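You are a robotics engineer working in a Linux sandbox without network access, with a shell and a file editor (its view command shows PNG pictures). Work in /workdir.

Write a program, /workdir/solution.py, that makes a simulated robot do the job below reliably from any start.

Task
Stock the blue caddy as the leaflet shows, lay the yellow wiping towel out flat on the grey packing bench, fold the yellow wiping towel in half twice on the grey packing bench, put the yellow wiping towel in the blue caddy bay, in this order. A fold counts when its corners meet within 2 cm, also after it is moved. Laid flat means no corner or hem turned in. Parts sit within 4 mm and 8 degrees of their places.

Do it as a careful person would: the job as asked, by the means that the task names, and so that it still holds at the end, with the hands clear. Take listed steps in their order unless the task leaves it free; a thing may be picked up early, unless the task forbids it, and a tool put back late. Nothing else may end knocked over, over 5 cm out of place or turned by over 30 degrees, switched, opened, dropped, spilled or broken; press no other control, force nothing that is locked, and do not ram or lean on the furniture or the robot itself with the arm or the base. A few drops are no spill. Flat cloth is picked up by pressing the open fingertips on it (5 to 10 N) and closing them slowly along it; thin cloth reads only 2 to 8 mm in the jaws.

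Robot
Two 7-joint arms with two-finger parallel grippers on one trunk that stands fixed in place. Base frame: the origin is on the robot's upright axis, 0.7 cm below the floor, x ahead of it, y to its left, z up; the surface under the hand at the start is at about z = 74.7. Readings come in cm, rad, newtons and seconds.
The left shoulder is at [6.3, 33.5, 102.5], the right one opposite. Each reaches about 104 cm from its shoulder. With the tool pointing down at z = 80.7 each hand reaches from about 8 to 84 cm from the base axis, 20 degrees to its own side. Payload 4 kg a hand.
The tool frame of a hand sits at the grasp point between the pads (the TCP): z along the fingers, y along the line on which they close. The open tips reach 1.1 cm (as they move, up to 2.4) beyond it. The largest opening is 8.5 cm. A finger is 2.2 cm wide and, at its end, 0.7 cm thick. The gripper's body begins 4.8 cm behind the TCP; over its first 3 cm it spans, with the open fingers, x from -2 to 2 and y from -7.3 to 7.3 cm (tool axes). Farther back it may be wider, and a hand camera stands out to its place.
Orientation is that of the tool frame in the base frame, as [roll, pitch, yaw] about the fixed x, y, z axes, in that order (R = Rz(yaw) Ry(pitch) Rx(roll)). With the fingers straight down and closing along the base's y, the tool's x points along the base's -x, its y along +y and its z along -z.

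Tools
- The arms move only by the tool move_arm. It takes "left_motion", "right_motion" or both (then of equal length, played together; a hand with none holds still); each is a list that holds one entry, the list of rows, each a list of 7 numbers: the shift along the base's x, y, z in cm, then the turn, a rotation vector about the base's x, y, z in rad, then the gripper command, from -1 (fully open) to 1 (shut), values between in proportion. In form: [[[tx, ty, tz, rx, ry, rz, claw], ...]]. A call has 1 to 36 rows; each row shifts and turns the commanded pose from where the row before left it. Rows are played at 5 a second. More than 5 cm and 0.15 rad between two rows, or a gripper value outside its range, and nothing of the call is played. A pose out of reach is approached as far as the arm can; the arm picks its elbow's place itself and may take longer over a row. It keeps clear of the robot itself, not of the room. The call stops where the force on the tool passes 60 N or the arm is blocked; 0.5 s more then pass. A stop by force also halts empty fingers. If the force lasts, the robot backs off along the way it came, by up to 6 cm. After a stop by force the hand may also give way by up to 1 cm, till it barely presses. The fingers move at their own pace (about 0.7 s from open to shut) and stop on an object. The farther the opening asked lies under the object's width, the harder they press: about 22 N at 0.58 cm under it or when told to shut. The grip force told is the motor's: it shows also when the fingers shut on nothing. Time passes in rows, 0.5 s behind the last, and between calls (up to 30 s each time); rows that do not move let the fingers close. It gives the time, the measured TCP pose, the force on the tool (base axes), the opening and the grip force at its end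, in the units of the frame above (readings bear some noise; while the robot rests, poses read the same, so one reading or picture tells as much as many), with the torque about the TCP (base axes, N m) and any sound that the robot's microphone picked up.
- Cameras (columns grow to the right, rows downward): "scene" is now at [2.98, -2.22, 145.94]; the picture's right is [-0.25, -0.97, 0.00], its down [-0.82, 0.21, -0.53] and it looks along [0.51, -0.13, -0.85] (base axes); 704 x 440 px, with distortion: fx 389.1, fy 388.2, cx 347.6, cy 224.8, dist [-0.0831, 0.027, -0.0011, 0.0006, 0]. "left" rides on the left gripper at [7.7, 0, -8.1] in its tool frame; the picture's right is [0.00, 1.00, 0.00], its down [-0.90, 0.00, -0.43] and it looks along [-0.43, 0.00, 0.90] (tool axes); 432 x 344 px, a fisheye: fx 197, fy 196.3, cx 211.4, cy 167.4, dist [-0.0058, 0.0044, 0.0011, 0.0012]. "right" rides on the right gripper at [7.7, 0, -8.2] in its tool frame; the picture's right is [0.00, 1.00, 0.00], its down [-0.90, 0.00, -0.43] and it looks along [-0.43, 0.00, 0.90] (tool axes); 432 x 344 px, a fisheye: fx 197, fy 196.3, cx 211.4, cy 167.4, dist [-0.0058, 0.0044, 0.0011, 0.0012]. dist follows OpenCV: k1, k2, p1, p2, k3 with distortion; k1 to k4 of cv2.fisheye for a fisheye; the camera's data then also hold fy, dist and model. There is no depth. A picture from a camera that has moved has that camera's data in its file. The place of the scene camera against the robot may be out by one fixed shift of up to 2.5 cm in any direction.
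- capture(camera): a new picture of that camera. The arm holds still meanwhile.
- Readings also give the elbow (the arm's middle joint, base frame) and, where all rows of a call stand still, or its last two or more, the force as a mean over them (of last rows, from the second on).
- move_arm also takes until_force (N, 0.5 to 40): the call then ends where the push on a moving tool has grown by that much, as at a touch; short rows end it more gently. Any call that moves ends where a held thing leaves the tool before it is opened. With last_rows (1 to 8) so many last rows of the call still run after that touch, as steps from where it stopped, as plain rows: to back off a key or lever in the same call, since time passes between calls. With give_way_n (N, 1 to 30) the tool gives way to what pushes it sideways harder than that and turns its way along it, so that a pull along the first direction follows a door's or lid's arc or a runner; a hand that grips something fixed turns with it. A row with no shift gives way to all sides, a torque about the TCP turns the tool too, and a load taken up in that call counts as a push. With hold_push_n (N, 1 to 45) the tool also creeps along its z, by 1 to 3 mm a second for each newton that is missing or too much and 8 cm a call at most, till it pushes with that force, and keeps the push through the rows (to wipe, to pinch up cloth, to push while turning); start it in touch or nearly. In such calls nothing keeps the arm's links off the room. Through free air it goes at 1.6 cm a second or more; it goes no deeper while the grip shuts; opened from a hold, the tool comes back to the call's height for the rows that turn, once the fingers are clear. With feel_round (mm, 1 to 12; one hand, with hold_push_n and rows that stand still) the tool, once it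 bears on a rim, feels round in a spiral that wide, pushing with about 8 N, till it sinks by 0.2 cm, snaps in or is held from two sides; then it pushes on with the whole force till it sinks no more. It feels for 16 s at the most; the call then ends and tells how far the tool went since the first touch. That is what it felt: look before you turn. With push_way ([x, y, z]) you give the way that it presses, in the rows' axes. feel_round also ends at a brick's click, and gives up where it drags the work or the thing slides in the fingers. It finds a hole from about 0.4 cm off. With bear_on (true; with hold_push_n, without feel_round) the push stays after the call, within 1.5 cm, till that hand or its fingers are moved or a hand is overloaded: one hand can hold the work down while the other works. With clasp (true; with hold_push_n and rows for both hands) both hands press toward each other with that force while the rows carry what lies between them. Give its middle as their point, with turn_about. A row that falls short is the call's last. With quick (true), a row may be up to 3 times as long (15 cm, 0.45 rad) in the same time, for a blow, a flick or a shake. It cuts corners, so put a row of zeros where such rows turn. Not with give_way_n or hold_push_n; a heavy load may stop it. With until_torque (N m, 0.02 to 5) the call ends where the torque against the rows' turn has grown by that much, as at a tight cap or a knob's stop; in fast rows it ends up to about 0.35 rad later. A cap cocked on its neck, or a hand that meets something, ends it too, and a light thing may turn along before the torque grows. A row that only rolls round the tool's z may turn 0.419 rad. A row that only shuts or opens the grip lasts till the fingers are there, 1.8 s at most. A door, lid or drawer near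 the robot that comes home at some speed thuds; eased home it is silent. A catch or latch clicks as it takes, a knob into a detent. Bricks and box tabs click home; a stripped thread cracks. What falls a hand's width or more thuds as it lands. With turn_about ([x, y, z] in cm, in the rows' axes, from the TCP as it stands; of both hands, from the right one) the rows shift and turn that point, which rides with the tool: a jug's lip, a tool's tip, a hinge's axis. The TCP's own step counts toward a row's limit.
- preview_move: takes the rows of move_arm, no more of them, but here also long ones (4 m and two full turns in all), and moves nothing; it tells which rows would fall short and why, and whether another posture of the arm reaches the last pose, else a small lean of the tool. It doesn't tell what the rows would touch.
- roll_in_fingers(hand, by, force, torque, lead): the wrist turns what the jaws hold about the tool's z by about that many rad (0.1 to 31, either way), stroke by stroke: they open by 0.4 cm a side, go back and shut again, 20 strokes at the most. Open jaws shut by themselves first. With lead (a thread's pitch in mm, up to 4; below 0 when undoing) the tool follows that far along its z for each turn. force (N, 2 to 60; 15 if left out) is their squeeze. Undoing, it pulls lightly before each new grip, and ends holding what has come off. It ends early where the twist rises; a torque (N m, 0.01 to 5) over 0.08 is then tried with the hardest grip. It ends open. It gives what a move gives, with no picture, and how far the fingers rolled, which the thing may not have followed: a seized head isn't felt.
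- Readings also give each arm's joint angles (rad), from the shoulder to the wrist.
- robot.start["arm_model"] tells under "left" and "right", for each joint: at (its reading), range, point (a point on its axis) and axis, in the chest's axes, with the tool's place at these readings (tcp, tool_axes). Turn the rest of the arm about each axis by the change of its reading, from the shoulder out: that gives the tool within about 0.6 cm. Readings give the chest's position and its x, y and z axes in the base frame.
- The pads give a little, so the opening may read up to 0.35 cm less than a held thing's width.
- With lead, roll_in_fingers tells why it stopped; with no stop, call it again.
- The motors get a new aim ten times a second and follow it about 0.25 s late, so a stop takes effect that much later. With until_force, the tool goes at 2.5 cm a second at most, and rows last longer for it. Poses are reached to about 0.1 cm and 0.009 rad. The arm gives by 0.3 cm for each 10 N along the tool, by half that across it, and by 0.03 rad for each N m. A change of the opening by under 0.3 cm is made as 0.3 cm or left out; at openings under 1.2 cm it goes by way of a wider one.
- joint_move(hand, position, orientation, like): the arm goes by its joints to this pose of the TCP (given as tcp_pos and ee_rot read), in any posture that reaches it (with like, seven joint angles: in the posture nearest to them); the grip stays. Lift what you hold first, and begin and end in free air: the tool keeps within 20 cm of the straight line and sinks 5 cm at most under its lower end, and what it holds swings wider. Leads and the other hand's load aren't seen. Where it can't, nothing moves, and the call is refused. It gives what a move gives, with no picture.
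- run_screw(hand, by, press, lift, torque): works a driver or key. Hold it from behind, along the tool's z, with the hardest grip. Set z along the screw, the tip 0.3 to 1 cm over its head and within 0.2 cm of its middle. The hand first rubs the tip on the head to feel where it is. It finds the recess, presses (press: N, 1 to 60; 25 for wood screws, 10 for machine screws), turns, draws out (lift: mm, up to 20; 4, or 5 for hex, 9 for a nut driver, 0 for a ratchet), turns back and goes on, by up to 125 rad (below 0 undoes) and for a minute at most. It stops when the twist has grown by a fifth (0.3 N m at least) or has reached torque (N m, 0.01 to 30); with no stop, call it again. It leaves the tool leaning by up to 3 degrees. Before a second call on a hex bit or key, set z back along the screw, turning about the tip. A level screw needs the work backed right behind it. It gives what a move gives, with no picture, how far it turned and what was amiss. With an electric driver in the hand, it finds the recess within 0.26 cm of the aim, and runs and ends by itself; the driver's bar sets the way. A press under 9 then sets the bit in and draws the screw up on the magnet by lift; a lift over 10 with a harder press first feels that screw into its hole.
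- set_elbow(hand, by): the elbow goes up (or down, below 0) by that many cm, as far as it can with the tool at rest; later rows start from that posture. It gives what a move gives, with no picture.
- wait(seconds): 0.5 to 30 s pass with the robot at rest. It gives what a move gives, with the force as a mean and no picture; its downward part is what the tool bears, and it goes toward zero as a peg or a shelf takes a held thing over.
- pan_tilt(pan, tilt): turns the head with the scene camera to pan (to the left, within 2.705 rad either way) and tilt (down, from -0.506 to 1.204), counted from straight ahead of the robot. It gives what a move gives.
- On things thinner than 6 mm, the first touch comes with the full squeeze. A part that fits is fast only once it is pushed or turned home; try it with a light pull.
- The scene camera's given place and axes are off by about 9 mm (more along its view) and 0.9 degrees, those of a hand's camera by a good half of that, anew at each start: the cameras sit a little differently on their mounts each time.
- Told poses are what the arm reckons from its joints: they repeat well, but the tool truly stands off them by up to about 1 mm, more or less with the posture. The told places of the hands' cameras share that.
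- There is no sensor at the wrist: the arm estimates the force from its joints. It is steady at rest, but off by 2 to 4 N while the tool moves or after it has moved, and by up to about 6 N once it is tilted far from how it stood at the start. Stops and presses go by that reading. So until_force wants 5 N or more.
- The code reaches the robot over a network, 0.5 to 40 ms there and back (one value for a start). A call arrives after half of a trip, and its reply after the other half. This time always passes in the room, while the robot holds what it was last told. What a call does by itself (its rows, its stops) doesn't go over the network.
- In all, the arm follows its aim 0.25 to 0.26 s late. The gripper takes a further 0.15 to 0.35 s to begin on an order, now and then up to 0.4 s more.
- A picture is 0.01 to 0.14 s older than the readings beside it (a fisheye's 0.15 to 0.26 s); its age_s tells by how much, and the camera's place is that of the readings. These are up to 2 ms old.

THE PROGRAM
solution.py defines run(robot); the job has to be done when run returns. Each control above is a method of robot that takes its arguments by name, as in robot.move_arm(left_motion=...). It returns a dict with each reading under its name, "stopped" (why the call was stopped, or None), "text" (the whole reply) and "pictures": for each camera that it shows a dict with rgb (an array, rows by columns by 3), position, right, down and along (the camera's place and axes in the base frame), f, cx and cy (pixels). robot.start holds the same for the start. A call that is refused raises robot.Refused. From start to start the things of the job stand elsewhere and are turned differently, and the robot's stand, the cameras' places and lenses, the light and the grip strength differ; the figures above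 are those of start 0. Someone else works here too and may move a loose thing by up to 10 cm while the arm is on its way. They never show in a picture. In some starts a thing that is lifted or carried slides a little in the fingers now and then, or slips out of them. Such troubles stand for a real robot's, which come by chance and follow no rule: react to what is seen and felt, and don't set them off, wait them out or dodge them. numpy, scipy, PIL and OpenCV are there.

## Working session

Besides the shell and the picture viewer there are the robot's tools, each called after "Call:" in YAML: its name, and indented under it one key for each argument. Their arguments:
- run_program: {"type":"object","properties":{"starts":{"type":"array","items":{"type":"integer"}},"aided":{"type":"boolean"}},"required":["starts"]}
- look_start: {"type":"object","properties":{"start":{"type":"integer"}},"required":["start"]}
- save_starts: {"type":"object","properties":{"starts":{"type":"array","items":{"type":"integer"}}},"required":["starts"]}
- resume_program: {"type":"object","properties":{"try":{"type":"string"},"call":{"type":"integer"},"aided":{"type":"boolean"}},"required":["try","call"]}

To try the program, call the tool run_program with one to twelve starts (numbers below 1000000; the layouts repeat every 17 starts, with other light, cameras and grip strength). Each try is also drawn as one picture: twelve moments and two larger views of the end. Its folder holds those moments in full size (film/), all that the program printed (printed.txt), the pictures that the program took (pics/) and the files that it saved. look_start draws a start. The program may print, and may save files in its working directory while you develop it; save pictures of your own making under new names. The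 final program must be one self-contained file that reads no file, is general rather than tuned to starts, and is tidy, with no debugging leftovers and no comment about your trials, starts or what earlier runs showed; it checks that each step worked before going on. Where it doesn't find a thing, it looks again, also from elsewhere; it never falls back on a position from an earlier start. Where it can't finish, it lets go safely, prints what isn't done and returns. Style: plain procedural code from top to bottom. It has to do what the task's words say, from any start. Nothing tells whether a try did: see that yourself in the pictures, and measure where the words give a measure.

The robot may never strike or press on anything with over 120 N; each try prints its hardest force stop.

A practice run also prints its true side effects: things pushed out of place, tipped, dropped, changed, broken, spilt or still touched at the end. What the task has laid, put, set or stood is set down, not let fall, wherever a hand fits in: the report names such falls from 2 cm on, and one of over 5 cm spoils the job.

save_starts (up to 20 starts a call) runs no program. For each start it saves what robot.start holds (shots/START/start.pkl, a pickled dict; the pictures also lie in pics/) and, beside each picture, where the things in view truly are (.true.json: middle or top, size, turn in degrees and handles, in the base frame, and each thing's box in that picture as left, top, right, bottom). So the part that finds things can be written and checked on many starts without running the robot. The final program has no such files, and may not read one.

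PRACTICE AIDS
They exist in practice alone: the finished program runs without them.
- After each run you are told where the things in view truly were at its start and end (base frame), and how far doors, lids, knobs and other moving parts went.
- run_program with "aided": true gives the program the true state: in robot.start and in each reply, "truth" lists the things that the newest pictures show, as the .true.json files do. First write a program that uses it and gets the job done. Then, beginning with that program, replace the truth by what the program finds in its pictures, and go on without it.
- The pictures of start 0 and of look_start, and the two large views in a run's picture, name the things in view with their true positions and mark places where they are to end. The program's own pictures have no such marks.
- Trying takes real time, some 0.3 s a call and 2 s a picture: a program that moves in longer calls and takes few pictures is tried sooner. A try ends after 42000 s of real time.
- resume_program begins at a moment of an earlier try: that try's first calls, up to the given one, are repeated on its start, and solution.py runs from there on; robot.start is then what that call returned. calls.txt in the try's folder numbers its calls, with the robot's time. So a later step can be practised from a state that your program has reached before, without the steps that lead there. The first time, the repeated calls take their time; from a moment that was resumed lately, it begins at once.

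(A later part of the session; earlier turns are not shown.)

```bash
cd /workdir && cat src/p3_cam.py src/p4_room.py
```

```text
# ----------------------------------------------------------------- cameras

def make_view(camera, picture):
    """A picture with its colours scaled to the grey of the room, and its lens."""
    rgb = picture["rgb"].astype(np.float32) + 4.0
    view = {key: picture[key] for key in ("f", "fy", "cx", "cy")}
    view.update(camera=camera, dist=[float(k) for k in picture["dist"]],
                told_position=np.array(picture["position"], float),
                told_axes=np.array([picture[key] for key in ("right", "down", "along")], float))
    view["clear"] = unobstructed(view, rgb.shape[:2])
    pixels = cv2.blur(rgb, (5, 5))[view["clear"] > 0][::7]
    grey = np.ones(3)
    for limit in (0.25, 0.15):
        scaled = pixels / grey
        plain = pixels[np.ptp(scaled, axis=1) < limit * scaled.max(1)]
        if len(plain) > 50:
            grey = np.median(plain[plain[:, 1] >= np.percentile(plain[:, 1], 40)], 0)
    view["rgb"] = rgb / grey.astype(np.float32)
    return view


def look(camera):
    return make_view(camera, S["robot"].capture(camera=camera)["pictures"][camera])


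def camera_pose(view):
    """Place and axes (rows) in the bench frame, corrected for the camera's mount."""
    mount = S["mount"][view["camera"]]
    position = view["told_position"] + mount[:3] @ view["told_axes"]
    return to_bench(position), turn(mount[3:]) @ view["told_axes"] @ S["axes"]


def project(view, points):
    position, axes = camera_pose(view)
    points = np.asarray(points)
    kind = np.float32 if points.dtype == np.float32 else float
    c = (points - position.astype(kind)) @ axes.T.astype(kind)
    x, y, z = c[..., 0], c[..., 1], c[..., 2]
    k = view["dist"]
    if view["camera"] == "scene":
        z = np.maximum(z, 1.0)
        x, y = x / z, y / z
        r2 = x * x + y * y
        scale = 1 + r2 * (k[0] + r2 * (k[1] + r2 * k[4]))
        x, y = (x * scale + 2 * k[2] * x * y + k[3] * (r2 + 2 * x * x),
                y * scale + 2 * k[3] * x * y + k[2] * (r2 + 2 * y * y))
    else:
        r = np.sqrt(x * x + y * y) + 1e-6
        t = np.arctan2(r, z)
        t2 = t * t
        scale = t * (1 + t2 * (k[0] + t2 * (k[1] + t2 * (k[2] + t2 * k[3])))) / r
        x, y = x * scale, y * scale
    return np.stack([view["cx"] + view["f"] * x, view["cy"] + view["fy"] * y], -1)


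def sample(image, pixels):
    """Bilinear values of an image at an array of pixel positions; 0 outside it."""
    flat = pixels.reshape(-1, 2).astype(np.float32)
    padded = np.zeros((len(flat) // 1024 * 1024 + 1024, 2), np.float32)
    padded[:len(flat)] = np.clip(flat, -9, 9999)
    values = cv2.remap(image, padded.reshape(-1, 1024, 2), None, cv2.INTER_LINEAR)
    values = values.reshape((-1,) + image.shape[2:])[:len(flat)]
    return values.reshape(pixels.shape[:-1] + image.shape[2:])


def unobstructed(view, shape):
    """1 where the picture shows neither the lens's rim nor one of the hands or arms."""
    clear = np.zeros(shape, np.uint8)
    clear[3:-3, 3:-3] = 1
    if view["camera"] != "scene":
        rows, columns = np.indices(shape)
        clear[np.hypot(columns - view["cx"], rows - view["cy"]) > 207] = 0
    position, axes = camera_pose(view)
    for hand in HANDS:
        p, R = pose(hand)
        blocks = hand_blocks(opening(hand))
        for block in blocks[:FINGER_BLOCKS] if hand == view["camera"] else blocks:
            corners = p + block @ R.T
            if np.min(unit(corners - position) @ axes[2]) > -0.3:
                pixels = project(view, (corners[:, None] + corners[None]).reshape(-1, 3) / 2)
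                cv2.fillConvexPoly(clear, cv2.convexHull(np.clip(pixels, -3000, 3000).astype(np.int32)), 0)
        joints = arm_frames(hand, joint_angles(hand))[2]
        for middle in np.linspace(joints[:-1], joints[1:], 8).reshape(-1, 3) if view["camera"] == "scene" else ():
            if unit(middle - position) @ axes[2] > 0.4:
                outline = middle + ARM_RADIUS * circle(12) @ np.linalg.svd([middle - position])[2][1:]
                cv2.fillConvexPoly(clear, np.clip(project(view, outline), -3000, 3000).astype(np.int32), 0)
    return cv2.erode(clear, np.ones((7, 7), np.uint8)).astype(np.float32)


def in_sight(view, pixels):
    return sample(view["clear"], pixels) > 0.9


def project_edges(view, points, tangents):
    """Pixels of points on edges, and the unit normals of the edges in the picture."""
    pixels = project(view, points)
    along = unit(project(view, points + 0.05 * tangents) - pixels)
    return pixels, np.stack([along[..., 1], -along[..., 0]], -1)


def edge_offsets(view, pixels, normals, reach):
    """How far along each normal the nearest strong edge lies, and its strength."""
    steps = np.arange(-reach - 1.5, reach + 1.6, 0.5)
    line = pixels[:, None] + steps[:, None] * normals[:, None]
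    side = normals[:, None, ::-1] * [1, -1]
    profile = np.sqrt(sum(sample(view["rgb"], line + k * side) for k in (-1, 0, 1)) / 3)
    slope = length(profile[:, 4:] - profile[:, :-4])
    steps = steps[2:-2]
    peak = (slope[:, 1:-1] >= slope[:, :-2]) & (slope[:, 1:-1] > slope[:, 2:])
    merit = peak * np.sqrt(slope[:, 1:-1]) * np.exp(-0.5 * (steps[1:-1] / reach) ** 2)
    rows, best = np.arange(len(pixels)), merit.argmax(1) + 1
    before, at, after = slope[rows, best - 1], slope[rows, best], slope[rows, best + 1]
    shift = np.clip((before - after) / (2 * (before - 2 * at + after) - 1e-9), -0.5, 0.5)
    return steps[best] + 0.5 * shift, at * peak[rows, best - 1]


def fit_edges(views, edges, spread, reaches):
    """Fit parameters, starting from zero, so that a model's edges lie on the pictures'.

    edges(parameters, view) gives pixels, normals and which of them can be seen;
    spread is how far each parameter is expected to be from zero.  Returns the
    parameters, their standard errors and the share of edge points that matched.
    """
    spread = np.asarray(spread, float)
    x = np.zeros(len(spread))
    for reach in reaches:
        slopes, offsets, strengths = [], [], []
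        for view in views:
            pixels, normals, seen = edges(x * spread, view)
            seen = seen & in_sight(view, pixels)
            moved = [edges((x + 0.01 * e) * spread, view)[0] for e in np.eye(len(x))]
            slopes.append(np.sum((np.array(moved) - pixels) * normals, -1).T[seen] / 0.01)
            offset, strength = edge_offsets(view, pixels[seen], normals[seen], reach)
            offsets.append(offset)
            strengths.append(np.clip(strength / 0.08, 0, 1) ** 2)
        slope, offset, strength = np.vstack(slopes), np.hstack(offsets), np.hstack(strengths)
        step = np.zeros(len(x))
        for scale in reach * vec(1.0, 0.6, 0.4, 0.25, 0.2):
            weight = strength / (1 + ((offset - slope @ step) / scale) ** 2) ** 2
            information = slope.T @ (weight[:, None] * slope) + np.eye(len(x))
            step = np.linalg.solve(information, slope.T @ (weight * offset) - x)
        x += step
    matched = np.sum((np.abs(offset - slope @ step) < 0.7) & (strength > 0.1)) / (len(offset) + 5)
    return x * spread, np.sqrt(np.diag(np.linalg.inv(information))) * spread, matched


def colour_map(view, colour):
    """How well each pixel has a colour, from 0 to 1."""
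    if colour not in view:
        red, red_spread, green, green_spread, darkest, brightest = COLOURS[colour]
        rgb = cv2.GaussianBlur(view["rgb"], (0, 0), 0.9)
        share, bright = rgb / rgb.sum(-1, keepdims=True), rgb.max(-1)
        off = ((share[..., 0] - red) / red_spread) ** 2 + ((share[..., 1] - green) / green_spread) ** 2
        off += ((bright - np.clip(bright, darkest, brightest)) / 0.08) ** 2
        view[colour] = 1 / (1 + (off / 2) ** 3)
    return view[colour]


def edge_map(view):
    """Per pixel, the direction of the edge there (as a doubled angle), long where it is distinct."""
    if "edges" not in view:
        smooth = cv2.GaussianBlur(np.sqrt(view["rgb"]), (0, 0), 0.9)
        dy, dx = np.gradient(smooth, axis=(0, 1))
        tensor = np.stack([dx * dx - dy * dy, 2 * dx * dy, dx * dx + dy * dy], -1).sum(2)
        tensor = cv2.GaussianBlur(tensor, (0, 0), 0.9)
        floor = 4 * np.median(tensor[..., 2][view["clear"] > 0]) + 1e-4
        view["edges"] = (tensor[..., :2] / (tensor[..., 2:] + floor)).astype(np.float32)
    return view["edges"]


def edge_strength(view, pixels, normals):
    """How clearly an edge with the given normal runs through each pixel, from -1 to 1."""
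    edge, nx, ny = sample(edge_map(view), pixels), normals[..., 0], normals[..., 1]
    return edge[..., 0] * (nx * nx - ny * ny) + edge[..., 1] * 2 * nx * ny


def colour_at(views, points, colour):
    """How well the views agree that points have a colour, and how many of them see each."""
    total = count = 0
    for view in views:
        pixels = project(view, points.astype(np.float32))
        seen = in_sight(view, pixels)
        total, count = total + seen * sample(colour_map(view, colour), pixels), count + seen
    return (total / np.maximum(count, 1)).astype(np.float32), count


# ---------------------------------------------------------------- the room

LEAFLET_HEIGHT, WALL_GAP = 28.0, 1.0


def own_axes(points, place):
    """Points in the axes of something flat that lies at (x, y, yaw)."""
    return (points - vec(place[0], place[1], 0)) @ yawed(place[2])


def on_caddy(points, place=None):
    place = S["caddy"] if place is None else place
    return np.asarray(points, float) @ yawed(place[2]).T + vec(place[0], place[1], 0)


def seat(name):
    return on_caddy([*HOLES[name][:2], CADDY_FLOOR])


def beyond(*excesses):
    """Distance from a solid, given by how much points exceed it along perpendicular ways."""
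    return np.sqrt(sum(np.maximum(e, 0) ** 2 for e in excesses)) + np.minimum(np.maximum.reduce(excesses), 0)


def part_distance(points, name, foot, axis):
    z, r = part_shape(name)[:2]
    along = (points - foot) @ axis
    out = np.sqrt(np.maximum(np.sum((points - foot) ** 2, -1) - along ** 2, 0))
    wide = np.flatnonzero(r > 0.75 * r.max())
    low, high = max(wide[0] - 1, 0), min(wide[-1] + 1, len(z) - 1)
    belly = beyond(out - r.max(), z[low] - along, along - (z[high] + z[wide[-1]]) / 2)
    return np.minimum(belly, beyond(out - r[1:-1].min(), -along, along - z[-1]))


def loose_distance(points, without=None):
    """Distance of points from the caddy, the stand and the parts."""
    x, y, z = np.moveaxis(own_axes(points, S["caddy"]), -1, 0)
    outline = beyond(np.abs(x) - CADDY_HALF[0], np.abs(y) - CADDY_HALF[1])
    nearest = np.minimum(beyond(np.abs(outline + 0.25) - 0.25, z - CADDY_RIM),
                         beyond(np.maximum(outline, INSERT_FRONT - x), z - INSERT_TOP))
    if S["stand"] is not None:
        x, y, z = np.moveaxis(own_axes(points, S["stand"]), -1, 0)
        nearest = np.minimum(nearest, beyond(np.abs(x) - STAND_HALF[0], np.abs(y) - STAND_HALF[1], z - STAND_TOP))
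    for name, (foot, axis) in S["parts"].items():
        if name != without:
            nearest = np.minimum(nearest, part_distance(points, name, foot, axis))
    return nearest


def room_distance(points, without=None):
    """Distance of points from everything known but the towel; large ones are cut off."""
    x, y, z = np.moveaxis(points, -1, 0)
    nearest = np.minimum.reduce([beyond(z, S["front"] - x), S["wall"] - y, beyond(S["back"] - x, z - LEAFLET_HEIGHT)]
                                + [length(points - middle) - radius for middle, radius in S["heaps"]])
    low = z < TALLEST + 7
    nearest[low] = np.minimum(nearest[low], loose_distance(points[low], without))
    return nearest


def unhidden(view, points, without=None, first=0.5):
    """Whether nothing known stands between the camera and each point."""
    rays = unit(camera_pose(view)[0] - points)
    return loose_distance(points[:, None] + rays[:, None] * np.arange(first, 20, 0.5)[:, None], without).min(1) > 0.1


def match_plan(views, middle, half, height, cell, yaws, plan):
    """Where a flat pattern lies within half of middle: (x, y, yaw) and a score up to 1.

    plan(x, y) gives, for each colour, weights over the pattern's own axes.
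    """
    steps = np.arange(-half - 22, half + 22.01, cell)
    ground = grid(middle[0] + steps, middle[1] + steps, [height])[:, :, 0]
    patch = np.arange(-22, 22.01, cell)
    patch = grid(patch, patch, [0])[:, :, 0]
    maps = {}
    for colour in plan(patch[..., 0], patch[..., 1]):
        agreed, count = colour_at(views, ground, colour)
        maps[colour] = ((2 * agreed - 1) * (count > 0)).astype(np.float32)
    best = None, -np.inf
    for yaw in yaws:
        local = own_axes(patch, (0, 0, yaw))
        weights = plan(local[..., 0], local[..., 1])
        score = sum(cv2.matchTemplate(maps[c], w.astype(np.float32), cv2.TM_CCORR) for c, w in weights.items())
        score /= sum(np.abs(w).sum() for w in weights.values())
        i, j = np.unravel_index(score.argmax(), score.shape)
        if score[i, j] > best[1]:
            best = vec(middle[0] - half + i * cell, middle[1] - half + j * cell, yaw), score[i, j]
    return best


def caddy_plan(x, y):
    outline = np.maximum(np.abs(x) - CADDY_HALF[0], np.abs(y) - CADDY_HALF[1])
    insert, around = (outline < -0.5) & (x > INSERT_FRONT), (outline > 0.5) & (outline < 3)
    for hole_x, hole_y, radius in HOLES.values():
        insert &= np.hypot(x - hole_x, y - hole_y) > radius + 0.2
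    blue = (outline < 0) & ~insert
    return {"blue": blue * np.where(x > INSERT_FRONT, 3.0, 1.0) - 2.0 * around - 2.0 * insert,
            "insert": 1.0 * insert - 1.0 * (around & (x > INSERT_FRONT))}


def stand_plan(x, y):
    outline = np.maximum(np.abs(x) - STAND_HALF[0], np.abs(y) - STAND_HALF[1])
    return {"wood": 1.0 * (outline < 0) - 1.0 * ((outline > 0) & (outline < 2))}


def caddy_edges(view, place, cache):
    """The caddy's holes and rim in a picture."""
    a = np.arange(20) * np.pi / 10
    t = np.linspace(-0.92, 0.92, 16)
    points = [np.c_[x + r * np.cos(a), y + r * np.sin(a), INSERT_TOP + 0 * a] for x, y, r in HOLES.values()]
    tangents = [np.c_[-np.sin(a), np.cos(a), 0 * a]] * len(HOLES)
    lines = [(0, INSERT_FRONT, INSERT_TOP)] + [(k, s * CADDY_HALF[k], CADDY_RIM) for k in (0, 1) for s in (-1, 1)]
    for k, at, height in lines:
        points.append(np.eye(3)[k] * at + np.outer(t * CADDY_HALF[1 - k], np.eye(3)[1 - k]) + UP * height)
        tangents.append(np.tile(np.eye(3)[1 - k], (len(t), 1)))
    points = on_caddy(np.vstack(points), place)
    if id(view) not in cache:
        camera = own_axes(camera_pose(view)[0], place)
        far_sides = [True] + [camera[k] / at < 1 for k, at, _ in lines[1:]]
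        distinct = np.r_[[True] * (len(a) * len(HOLES)), np.repeat(far_sides, len(t))]
        cache[id(view)] = distinct & unhidden(view, points + 0.15 * UP)
    return (*project_edges(view, points, np.vstack(tangents) @ yawed(place[2]).T), cache[id(view)])


def shift_frame(by):
    """Move the bench frame by (x, y, z, yaw)."""
    S["origin"], S["axes"] = to_base(by[:3]), S["axes"] @ yawed(by[3])


def calibrate(views, frame_spread, mount_spread, reaches):
    """Fit the bench frame and one camera's mount to the caddy as the views show it."""
    camera = views[0]["camera"]
    origin, axes, mount, cache = S["origin"], S["axes"], S["mount"][camera], {}

    def edges(x, view):
        S.update(origin=origin, axes=axes)
        shift_frame(x[:4])
        S["mount"][camera] = mount + x[4:]
        return caddy_edges(view, S["caddy"], cache)

    spread = np.r_[frame_spread * vec(1, 1, 1, 0.04), mount_spread * vec(1, 1, 1.6, 0.02, 0.02, 0.02)]
    x, _, matched = fit_edges(views, edges, spread, reaches)
    edges(x, views[0])
    return matched


def park(hand):
    """Put an empty hand where it hides nothing and hinders nothing."""
    rise(hand)
    if hand == "left":
        travel(hand, [tip_pose(hand, vec(-6, 10, 27.6), tool_down(150))], twist=1.0)
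    else:
        travel(hand, [(to_bench([48, -42, S["origin"][2] + 34]), S["axes"].T @ tool_down(170))], twist=0.7)


def tour(stops):
    """Left-hand pictures from those of the (x, y, z, yaw, lean) that have room and are within reach."""
    views = []
    for x, y, z, yaw, lean in stops:
        R = tool_down(yaw, lean)
        stop = tip_pose("left", vec(x, y, z - PAD * abs(R[2, 0])) + tip_reach(0.0) * R[:, 2], R)
        q, ease = best_posture("left", [stop])
        if ease > 0 and min(hand_room([stop]), ball_room(arm_balls("left", q), other_arm("left"))) > 1.0:
            travel("left", [stop])
            views.append(look("left"))
    return views


def find_caddy():
    """Put the bench frame roughly under the caddy, from the head's camera."""
    pan, tilt = S["reading"]["head pan, tilt"]
    for look_round in (0.0, 0.5, -0.5):
        if look_round:
            command("pan_tilt", pan=pan + look_round, tilt=tilt)
        place, score = match_plan([look("scene")], (50, 10), 55, 2.0, 0.5, np.radians(np.arange(-39, 40, 3)), caddy_plan)
        if score > 0.3:
            shift_frame(vec(place[0], place[1], 0, place[2]))
            return
    raise Trouble("the blue caddy is not to be seen")


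def measure_frame():
    """Look at the caddy from several sides; this fixes the bench frame and the left camera's mount."""
    glide({"left": [tip_pose("left", vec(-3, 0, 25.6), pose("left")[1])]})
    for yaw in (180, 165, 195, 150):
        views = tour([(-1, 0, 26, yaw, 0)])
        place, _ = match_plan(views, (0, 0), 15, 2.5, 0.4, np.radians(np.arange(-180, 180, 1.5)), caddy_plan)
        shift_frame(vec(place[0], place[1], 0, place[2]))
        if calibrate(views, 1.0, 0.3, (6, 4, 3, 2)) > 0.55:
            break
    else:
        raise Trouble("the caddy's holes are not to be seen")
    for stop in ((4, 0, 15, 180, 12), (8, 0, 12, 180, -20), (8, -2, 12, 130, -10), (10, -1, 12, 90, -20),
                 (8, -3, 12, 90, 20), (9, -1, 12, 50, 0)):
        views += tour([stop])
        if calibrate(views, 1.0, 0.3, (6, 4, 3, 2)) < 0.55 or calibrate(views[-1:], 1e-4, 1e-4, (2,)) < 0.5:
            return False
    return calibrate(views, 0.5, 0.5, (2, 1.5)) > 0.55


def aim_head():
    """Turn the head to the caddy and the bench on its right, and fit its camera's place to the caddy."""
    way = to_base(vec(0, -16, 0)) - look("scene")["told_position"]
    command("pan_tilt", pan=float(heading(way)), tilt=float(min(np.arctan2(-way[2], length(way[:2])), 1.2)))
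    command("wait", seconds=0.5)
    view = look("scene")
    place, _ = match_plan([view], S["caddy"], 8, 2.5, 0.3, [S["caddy"][2]], caddy_plan)
    S["mount"]["scene"][:3] += view["told_axes"] @ S["axes"] @ ((S["caddy"] - place) * [1, 1, 0])
    return calibrate([view], 1e-4, 1.0, (5, 4, 3, 2, 1.5)) > 0.4


def bench_line(views, axis, places, span):
    """The first of the lines across an axis of the bench top that shows as an edge."""
    points = grid(places, np.linspace(*span, 40), [0.0])[:, :, 0]
    points = points[..., [axis, 1 - axis, 2]]
    total = count = 0
    for view in views:
        pixels, normals = project_edges(view, points, np.eye(3)[1 - axis])
        seen = in_sight(view, pixels) & unhidden(view, points.reshape(-1, 3)).reshape(pixels.shape[:2])
        total, count = total + (seen * edge_strength(view, pixels, normals)).sum(1), count + seen.sum(1)
    score = total / (count + 20)
    first = np.argmax(score >= 0.7 * score.max())
    return places[first + score[first:first + 8].argmax()]


def measure_bench(views):
    """Find the stand, the bench's front edge, the wall along its left edge and the leaflet's foot."""
    S["stand"], _ = match_plan(views, (5, 15), 25, STAND_TOP, 0.3, np.radians(np.arange(-30, 31, 2)), stand_plan)
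    S["wall"] = bench_line(views, 1, S["stand"][1] + STAND_HALF[1] + np.arange(1, 25, 0.1), (-15, 35)) + WALL_GAP
    S["front"] = bench_line(views, 0, -CADDY_HALF[0] - np.arange(2, 11, 0.1), (-25, 25))
    S["back"] = bench_line(views, 0, CADDY_HALF[0] + np.arange(12, 45, 0.1), (-8, 25)) - 0.8


def refit_caddy(views):
    """Bring the caddy's place up to date; returns whether the views show it there."""
    for reaches in ((3, 2, 1.5), (6, 4, 3, 2, 1.5)):
        place, cache = S["caddy"], {}
        if len(reaches) > 3:
            yaws = place[2] + np.radians(np.arange(-30, 31, 1.5))
            place, _ = match_plan(views, place, 15, 2.5, 0.4, yaws, caddy_plan)
        change, _, matched = fit_edges(views, lambda x, view: caddy_edges(view, place + x, cache),
                                       (0.5, 0.5, 0.02), reaches)
        if matched > 0.5:
            S["caddy"] = place + change
            for name in S["stocked"]:
                S["parts"][name] = seat(name), UP
            return True
    return False
```

```bash
cd /workdir && cat src/p7_towel.py src/p8a_handle.py
```

```text
# --------------------------------------------------------- seeing the towel

TOWEL, CELL = 33.6, 0.2


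def flat_way(degrees):
    return yawed(np.radians(degrees))[:, 0]


def outlines(views, colour, height=0.3):
    """Outlines (anticlockwise, points CELL apart, largest first) of what has a colour in every view that sees it."""
    corner = vec(S["front"] - 10, -85, height)
    ground = corner + grid(np.arange(0, 80, CELL), np.arange(0, 110, CELL), [0])[:, :, 0]
    agreed, seen_at_all = np.ones(ground.shape[:2], np.float32), False
    for view in views:
        pixels = project(view, ground.astype(np.float32))
        seen = in_sight(view, pixels)
        agreed = np.where(seen, np.minimum(agreed, sample(colour_map(view, colour), pixels)), agreed)
        seen_at_all = seen_at_all | seen
    mask = (cv2.GaussianBlur(agreed * seen_at_all, (0, 0), 0.8) > 0.5).astype(np.uint8)
    found = []
    for contour in sorted(cv2.findContours(mask, cv2.RETR_EXTERNAL, cv2.CHAIN_APPROX_NONE)[0], key=cv2.contourArea):
        if cv2.contourArea(contour) * CELL ** 2 > 60:
            cells = cv2.approxPolyDP(contour, 0.7, True)[:, 0, ::-1]
            points = corner + CELL * np.c_[cells, np.zeros(len(cells))][[*range(len(cells)), 0]]
            along = np.r_[0, np.cumsum(length(np.diff(points, axis=0)))]
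            found.insert(0, np.transpose([np.interp(np.arange(0, along[-1], CELL), along, c) for c in points.T]))
    return found


def area(outline):
    return cv2.contourArea(outline[:, :2].astype(np.float32))


def corner_angles(outline, span):
    """At each point of an outline, the inner angle in degrees between the points span before and after."""
    ahead, behind = (np.roll(outline, -k * round(span / CELL), 0) - outline for k in (1, -1))
    return np.degrees(heading(behind.T) - heading(ahead.T)) % 360


def corners_of(outline):
    """The outline's tips as (how unlike a flat corner, place, way inward), the best first."""
    angles = np.array([corner_angles(outline, span) for span in (1.4, 2.6, 4.0)])
    mean, reach = angles.mean(0), round(3 / CELL)
    tips = (mean < 140) & (mean <= np.min([np.roll(mean, k) for k in range(-reach, reach + 1)], 0))
    inward = unit(unit(np.roll(outline, reach, 0) - outline) + unit(np.roll(outline, -reach, 0) - outline))
    unlike = np.abs(angles - [[100], [95], [93]]).mean(0)
    return sorted([(unlike[k], outline[k] * [1, 1, 0], inward[k]) for k in np.flatnonzero(tips)], key=lambda c: c[0])


def four_corners(outline):
    """The corners (anticlockwise) of a roughly oblong outline, from the run of its sides near each."""
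    box = np.c_[cv2.boxPoints(cv2.minAreaRect(outline[:, :2].astype(np.float32))), np.zeros(4)]
    corners = []
    for k, corner in enumerate(box):
        axes = unit([box[(k + 1) % 4] - corner, box[k - 1] - corner])
        local, lines = (outline - corner) @ axes.T, []
        for along, off in (local.T, local.T[::-1]):
            near = (along > off + 1.5) & (along < 10) & (off < 4)
            lines.append(np.polyfit(along[near], off[near], 1) if near.sum() > 15 else (0, 0))
        corners.append(corner + np.linalg.solve([[-lines[0][0], 1], [1, -lines[1][0]]], np.array(lines)[:, 1]) @ axes)
    return np.array(corners)


def named_corners(outline, degrees=0):
    """The near left, near right, far right and far left corner for someone who looks toward degrees."""
    corners = four_corners(outline)
    return np.roll(corners, -np.argmin((corners + np.roll(corners, -1, 0)) @ flat_way(degrees)), 0)


def views_of(middle):
    """Pictures of a place on the bench, by the left hand from above and by the head."""
    for back, left, yaw in ((13, 2, 170), (10, 5, 155), (5, 5, 135)):
        views = tour([(middle[0] - back, middle[1] + left, 25, yaw, -15)])
        if views:
            break
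    park("left")
    return views + [look("scene")]


def see_towel(middle=None, height=0.3):
    """The towel's outline."""
    middle = S["site"] if middle is None else middle
    for offset in ((0, 0, 0), (0, 18, 0), (15, 0, 0)):
        found = outlines(views_of(middle + offset), "towel", height)
        if found:
            S["towel"] = found[0]
            return found[0]
    raise Trouble("the towel is not to be seen")


def corner_view(corner, outward):
    """A close picture of a corner by the left hand, from above and a little from outside."""
    camera = corner + 4.5 * unit(outward)
    for aside in (0, -30, 30, -60, 60, -90, 90, -120, 120):
        yaw = np.degrees(heading(outward)) + aside
        views = tour([(*(camera - 7.7 * flat_way(yaw))[:2], 11, yaw + 180, 0)])
        if views:
            return views[0]
    return views_of(corner)[0]


def choose_site():
    """Find room for the open towel on the bench, right of the caddy and clear of other laundry."""
    views = views_of(vec(0, -30, 0))
    refit_caddy(views)
    caddy = on_caddy(grid(np.linspace(-1, 1, 12) * CADDY_HALF[0], [-CADDY_HALF[1]], [0]).reshape(-1, 3))
    heaps = [heap for heap in outlines(views, "blue") if heap[:, 1].mean() < caddy[:, 1].min()]
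    circles = [cv2.minEnclosingCircle(heap[:, :2].astype(np.float32)) for heap in heaps]
    S["heaps"] = [(vec(*middle, 0), radius - 1.5) for middle, radius in circles]
    S["laundry"] = others = np.vstack(heaps + [np.zeros((0, 3))])
    options = []
    for x in S["front"] + TOWEL / 2 + np.arange(2.5, 12):
        left = caddy[np.abs(caddy[:, 0] - x) < TOWEL / 2 + 2, 1].min()
        right = others[np.abs(others[:, 0] - x) < TOWEL / 2, 1].max(initial=left - TOWEL - 6)
        options.append((min(left - right, TOWEL + 1) - 0.1 * x, x, min((left + right) / 2, left - TOWEL / 2 - 1.0)))
    S["site"] = vec(*max(options)[1:], 0)


# ------------------------------------------------------- handling the towel
# A track is a list of (point, axes) for a pinched place of the towel; the jaws
# close along the first of the axes.  A kind of pinch is the opening that it
# begins with, whether one finger stays put, whether it is to take the top layer
# alone, and by how many degrees the jaws may be askew.

NO_LAYER, ONE_LAYER = 0.15, 0.72
ASKEW = 0, 12, -12, 25, -25
AT_CORNER = 4.4, True, True, ASKEW
AT_HEM = 5.0, False, False, ASKEW
AT_MIDDLE = 5.0, False, False, (0,)
AT_END = 5.8, True, False, (0,)
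STROKE = 8.0, True, False, ASKEW


def facing(degrees):
    return yawed(np.radians(degrees))


def track_poses(hand, grip, track):
    """Tool poses along a track; grip is the tool's orientation in the track's axes."""
    return [tip_pose(hand, point, axes @ grip) for point, axes in track]


def approach(track, kind):
    """A track, preceded by the way down of the open hand."""
    (point, axes), (width, one_sided) = track[0], kind[:2]
    return [(point - one_sided * width / 2 * axes[:, 0] + height * UP, axes) for height in (14, 0)] + track


def follow(hand, track, kind, grip):
    """Where the arm is at each step if the hand pinches with a grip and follows a track; None if it cannot."""
    holding = hand in S["pinched"]
    if not holding:
        p, R = track_poses(hand, grip, approach(track, kind)[1:2])[0]
        x, y, _ = ((S["laundry"] - p - tip_reach(0.0) * R[:, 2]) @ yawed(heading(R[:, 1]))).T
        if abs(R[2, 1]) > 0.03 or np.any(beyond(np.abs(x) - kind[0] / 2, np.abs(y) - PAD) < 0.8):
            return None
    poses = track_poses(hand, grip, track[:1] * 2 + track if holding else approach(track, kind))
    poses += withdrawal(hand, *poses[-1])
    lifted = [(p + 1.2 * UP, R) for p, R in poses]
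    if holding:
        q, ease = joint_angles(hand), path_ease(hand, joint_angles(hand), poses) + 0.5
    elif min(hand_room(lifted[:2], kind[0]), hand_room(lifted[2:], 2.5)) < 0.6:
        return None
    else:
        q, ease = best_posture(hand, poses)
    if ease < 0.5:
        return None
    balls = []
    for p, R in poses:
        solved = solve_arm(hand, q, p, R)
        q = q if solved is None else solved
        balls.append(arm_balls(hand, q))
    return balls


def plan_pinch(tracks, kind):
    """Grips with which the hands can follow tracks without meeting each other, or None; a hand that holds keeps its."""
    options = itertools.product(kind[3], range(-48, 49, 8), (90, 270), sorted(tracks))
    options = sorted(options, key=lambda o: (2 * abs(o[0]) + abs(o[1])) * (2 if o[3] == "left" else 1))
    grips, found = [(hand, grip) for hand, grip in S["pinched"].items() if hand in tracks], []
    grips += [(hand, tool_down(skew + flip, lean)) for skew, lean, flip, hand in options if hand not in S["pinched"]]
    for hand, grip in grips:
        balls = follow(hand, tracks[hand], kind, grip)
        if balls is None:
            continue
        if len(tracks) == 1 and ball_room(balls[:3], other_arm(hand)) > 1:
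            return {hand: grip}
        for other, other_grip, other_balls in found:
            if other != hand and ball_room(balls, other_balls) > 1.5:
                return {hand: grip, other: other_grip}
        found.append((hand, grip, balls))
    return None


def sweep(hands, push, width, one_sided):
    """Bear on the cloth with the fingertips and go slowly to an opening, in stages that renew the push."""
    for hand in hands:
        shift_hand(hand, -UP * pose(hand)[0][2], step=0.25, until_force=6)
    first, places = S["jaws"][hand], {hand: pose(hand)[0] for hand in hands}
    stages = np.linspace(first, width, int(abs(width - first) / 1.9) + 2)
    for before, after in zip(stages, stages[1:]):
        paths, widths = {}, [before] * 3 + list(np.linspace(before, after, 5))
        for hand in hands:
            p, R = pose(hand)
            start, way = vec(*places[hand][:2], p[2]), one_sided * R @ S["pinched"][hand][0]
            paths[hand] = [(start + (first - was) / 2 * way, R, to) for was, to in zip(widths, widths[1:] + [after])]
        with contextlib.suppress(Slip):
            glide(paths, rest=1, hold_push_n=push, push_way=[0, 0, -1])
    command("move_arm", **{hand + "_motion": [[[0] * 6 + [1 - 2 * width / WIDEST]] * 2] for hand in hands})


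def check_unmoved(hand):
    """Make sure, with a hand's camera, that the towel still lies where it was last seen."""
    view, outline = look(hand), S["towel"][::5]
    inward = np.cross(UP, unit(np.roll(outline, -1, 0) - np.roll(outline, 1, 0)))
    in_front = np.sum(inward * (outline - camera_pose(view)[0]), 1) > 0
    shifts = grid(np.arange(-10, 11), np.arange(-10, 11), [0]).reshape(-1, 1, 3)
    inside, seen = colour_at([view], outline + 1.2 * inward + shifts, "towel")
    outside, _ = colour_at([view], (outline - 1.5 * inward)[in_front] + shifts, "towel")
    misses = (np.sum((seen > 0) & (inside < 0.3), 1) + np.sum(outside > 0.7, 1)) / (seen.sum(1) + 20)
    if misses[len(shifts) // 2] > misses.min() + 0.2:
        raise Trouble("the towel is no longer where it was")


def thin_out(hand):
    """Grip a pinched ridge higher and higher, till the layers inside it are left out."""
    p, R = pose(hand)
    for height in (1.4, 1.8, 2.15, 2.5):
        if opening(hand) > ONE_LAYER:
            with contextlib.suppress(Slip):
                glide({hand: [(*pose(hand), 2.0)] * 3 + [(p + height * UP, R)] * 2})
            set_jaws([hand], 0.0, 0.0)


def pinch(options, kind):
    """Pinch up the towel at the beginning of the first set of tracks that the hands can follow; returns that set."""
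    for tracks in options:
        grips = plan_pinch(tracks, kind)
        if grips:
            break
    else:
        raise NoWay("the towel cannot be reached there")
    width, one_sided, top_alone, _ = kind
    hands = [hand for hand in tracks if hand not in S["pinched"]]
    poses = {hand: track_poses(hand, grips[hand], approach(tracks[hand], kind)) for hand in hands}
    set_jaws(hands, width)
    for hand in hands:
        travel(hand, poses[hand])
    check_unmoved(hands[0])
    S["pinched"].update(grips)
    glide({hand: [(poses[hand][1][0] + 3.0 * UP, poses[hand][1][1])] for hand in hands}, step=3.0, rest=1)
    sweep(hands, 8, 0.0, one_sided)
    for hand in hands:
        if top_alone:
            thin_out(hand)
        if opening(hand) < NO_LAYER:
            raise Trouble(f"the {hand} hand did not get the towel")
    return tracks


def carry(tracks, first=0, last=None, step=2.0, rest=0):
    """Move the pinched places of the towel along a part of their tracks."""
    glide({hand: track_poses(hand, S["pinched"][hand], tracks[hand][first:last]) for hand in tracks}, step, rest)
    if any(opening(hand) < NO_LAYER for hand in tracks):
        raise Trouble("the towel slipped out of the fingers")


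def withdrawal(hand, p, R):
    """Poses on which a hand draws its fingers off the cloth and rises, bringing its jaws level."""
    level = turn(unit(np.cross(UP, R[:, 1])) * np.arctan2(R[2, 1], length(R[:2, 1]))) @ R
    return [(p - 3.5 * R[:, 2], R), tip_pose(hand, (p - 3.5 * R[:, 2]) * [1, 1, 0] + 17 * UP, level)]


def release(hands, width=4.0, smooth=False):
    """Let go of the towel; to smooth the pinched ridges out, the fingers bear on it while they open."""
    if smooth:
        sweep(hands, S.get("push", 4), width, True)
    paths, rises = {}, {}
    for hand in hands:
        p, R = pose(hand)
        raised = p + UP * abs(R[2, 1]) * (width - opening(hand)) / 2
        back, up = withdrawal(hand, raised, R)
        paths[hand] = [(p, R, max(width / 2, S["jaws"][hand])), ((p + raised) / 2, R, width)] + [(raised, R)] * 3 + [back]
        rises[hand] = [up]
        del S["pinched"][hand]
    try:
        glide(paths, step=1.0)
        glide(rises)
    except Slip:
        glide(rises, step=2.0)


def smooth_out(point, toward):
    """Pin the towel at a point with one finger of the left hand, and stroke it with the other toward a second point."""
    track = [(point, yawed(heading(point - toward)))]
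    grips = plan_pinch({"left": track}, STROKE)
    if not grips:
        raise NoWay("the towel cannot be reached there")
    poses = track_poses("left", grips["left"], approach(track, STROKE))
    set_jaws(["left"], 1.3)
    travel("left", poses)
    S["pinched"].update(grips)
    glide({"left": [(poses[2][0] + 4.5 * UP, poses[2][1])]}, step=3.0, rest=1)
    release(["left"], STROKE[0], smooth=True)


def wipe(tracks, stroke):
    """Let go at the end of tracks and stroke the pinched edge flat; the rear finger goes by (ahead, height, opening)."""
    paths = {hand: [] for hand in tracks}
    for hand, track in tracks.items():
        (end, axes), grip = track[-1], S["pinched"].pop(hand)
        for ahead, height, width in stroke:
            p, R = tip_pose(hand, (end + (ahead + width / 2) * axes[:, 0]) * [1, 1, 0] + height * UP, axes @ grip)
            p += width / 2 * (R @ grip[0] - axes[:, 0]) + (tip_reach(0) - tip_reach(width)) * R[:, 2]
            p += 0.75 * abs(R[2, 1]) * UP
            paths[hand].append((p, R, width))
    glide(paths, step=1.0, rest=1)
    glide({hand: withdrawal(hand, *pose(hand)) for hand in tracks})


def put_down_towel():
    """After trouble: lay what the hands hold of the towel on the bench, and take them up."""
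    empty = [hand for hand in S["pinched"] if opening(hand) < NO_LAYER or pose(hand)[0][2] < 7]
    if empty:
        release(empty, 5.0)
    hands = list(S["pinched"])
    for hand in set(HANDS) - set(hands):
        park(hand)
    if hands:
        shift = (S["site"] - np.mean([pose(hand)[0] for hand in hands], 0)) * [1, 1, 0]
        glide({hand: [tip_pose(hand, pose(hand)[0] * [1, 1, share] + shift + offset, pose(hand)[1])
                      for share, offset in ((1, (8, 0, 0)), (0, (-10, 0, 4)))] for hand in hands}, step=2.0)
        release(hands)


def laying(end, axes, degrees, drop, drag, end_height=0.9):
    """A track that lays down cloth which hangs by drop, and drags it, so that it stretches from end toward degrees."""
    way = drop + drag
    return [(end + distance * flat_way(degrees) + max(height, end_height) * UP, axes) for distance, height in
            ((way + 1.5, drop + 3), (way, drop), (0.5 * way, 0.5 * drop), (0.17 * way, 0.12 * drop), (0, 0))]


def by_corner(place, inward, hem):
    """Where to pinch by a corner, sweeping along its hem to the left (1) or right (-1) of the way inward."""
    axes = yawed(heading(inward) + hem * np.pi / 4)
    return place + axes @ vec(AT_CORNER[0] + 1.2, -1.3 * hem, 0), axes
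```

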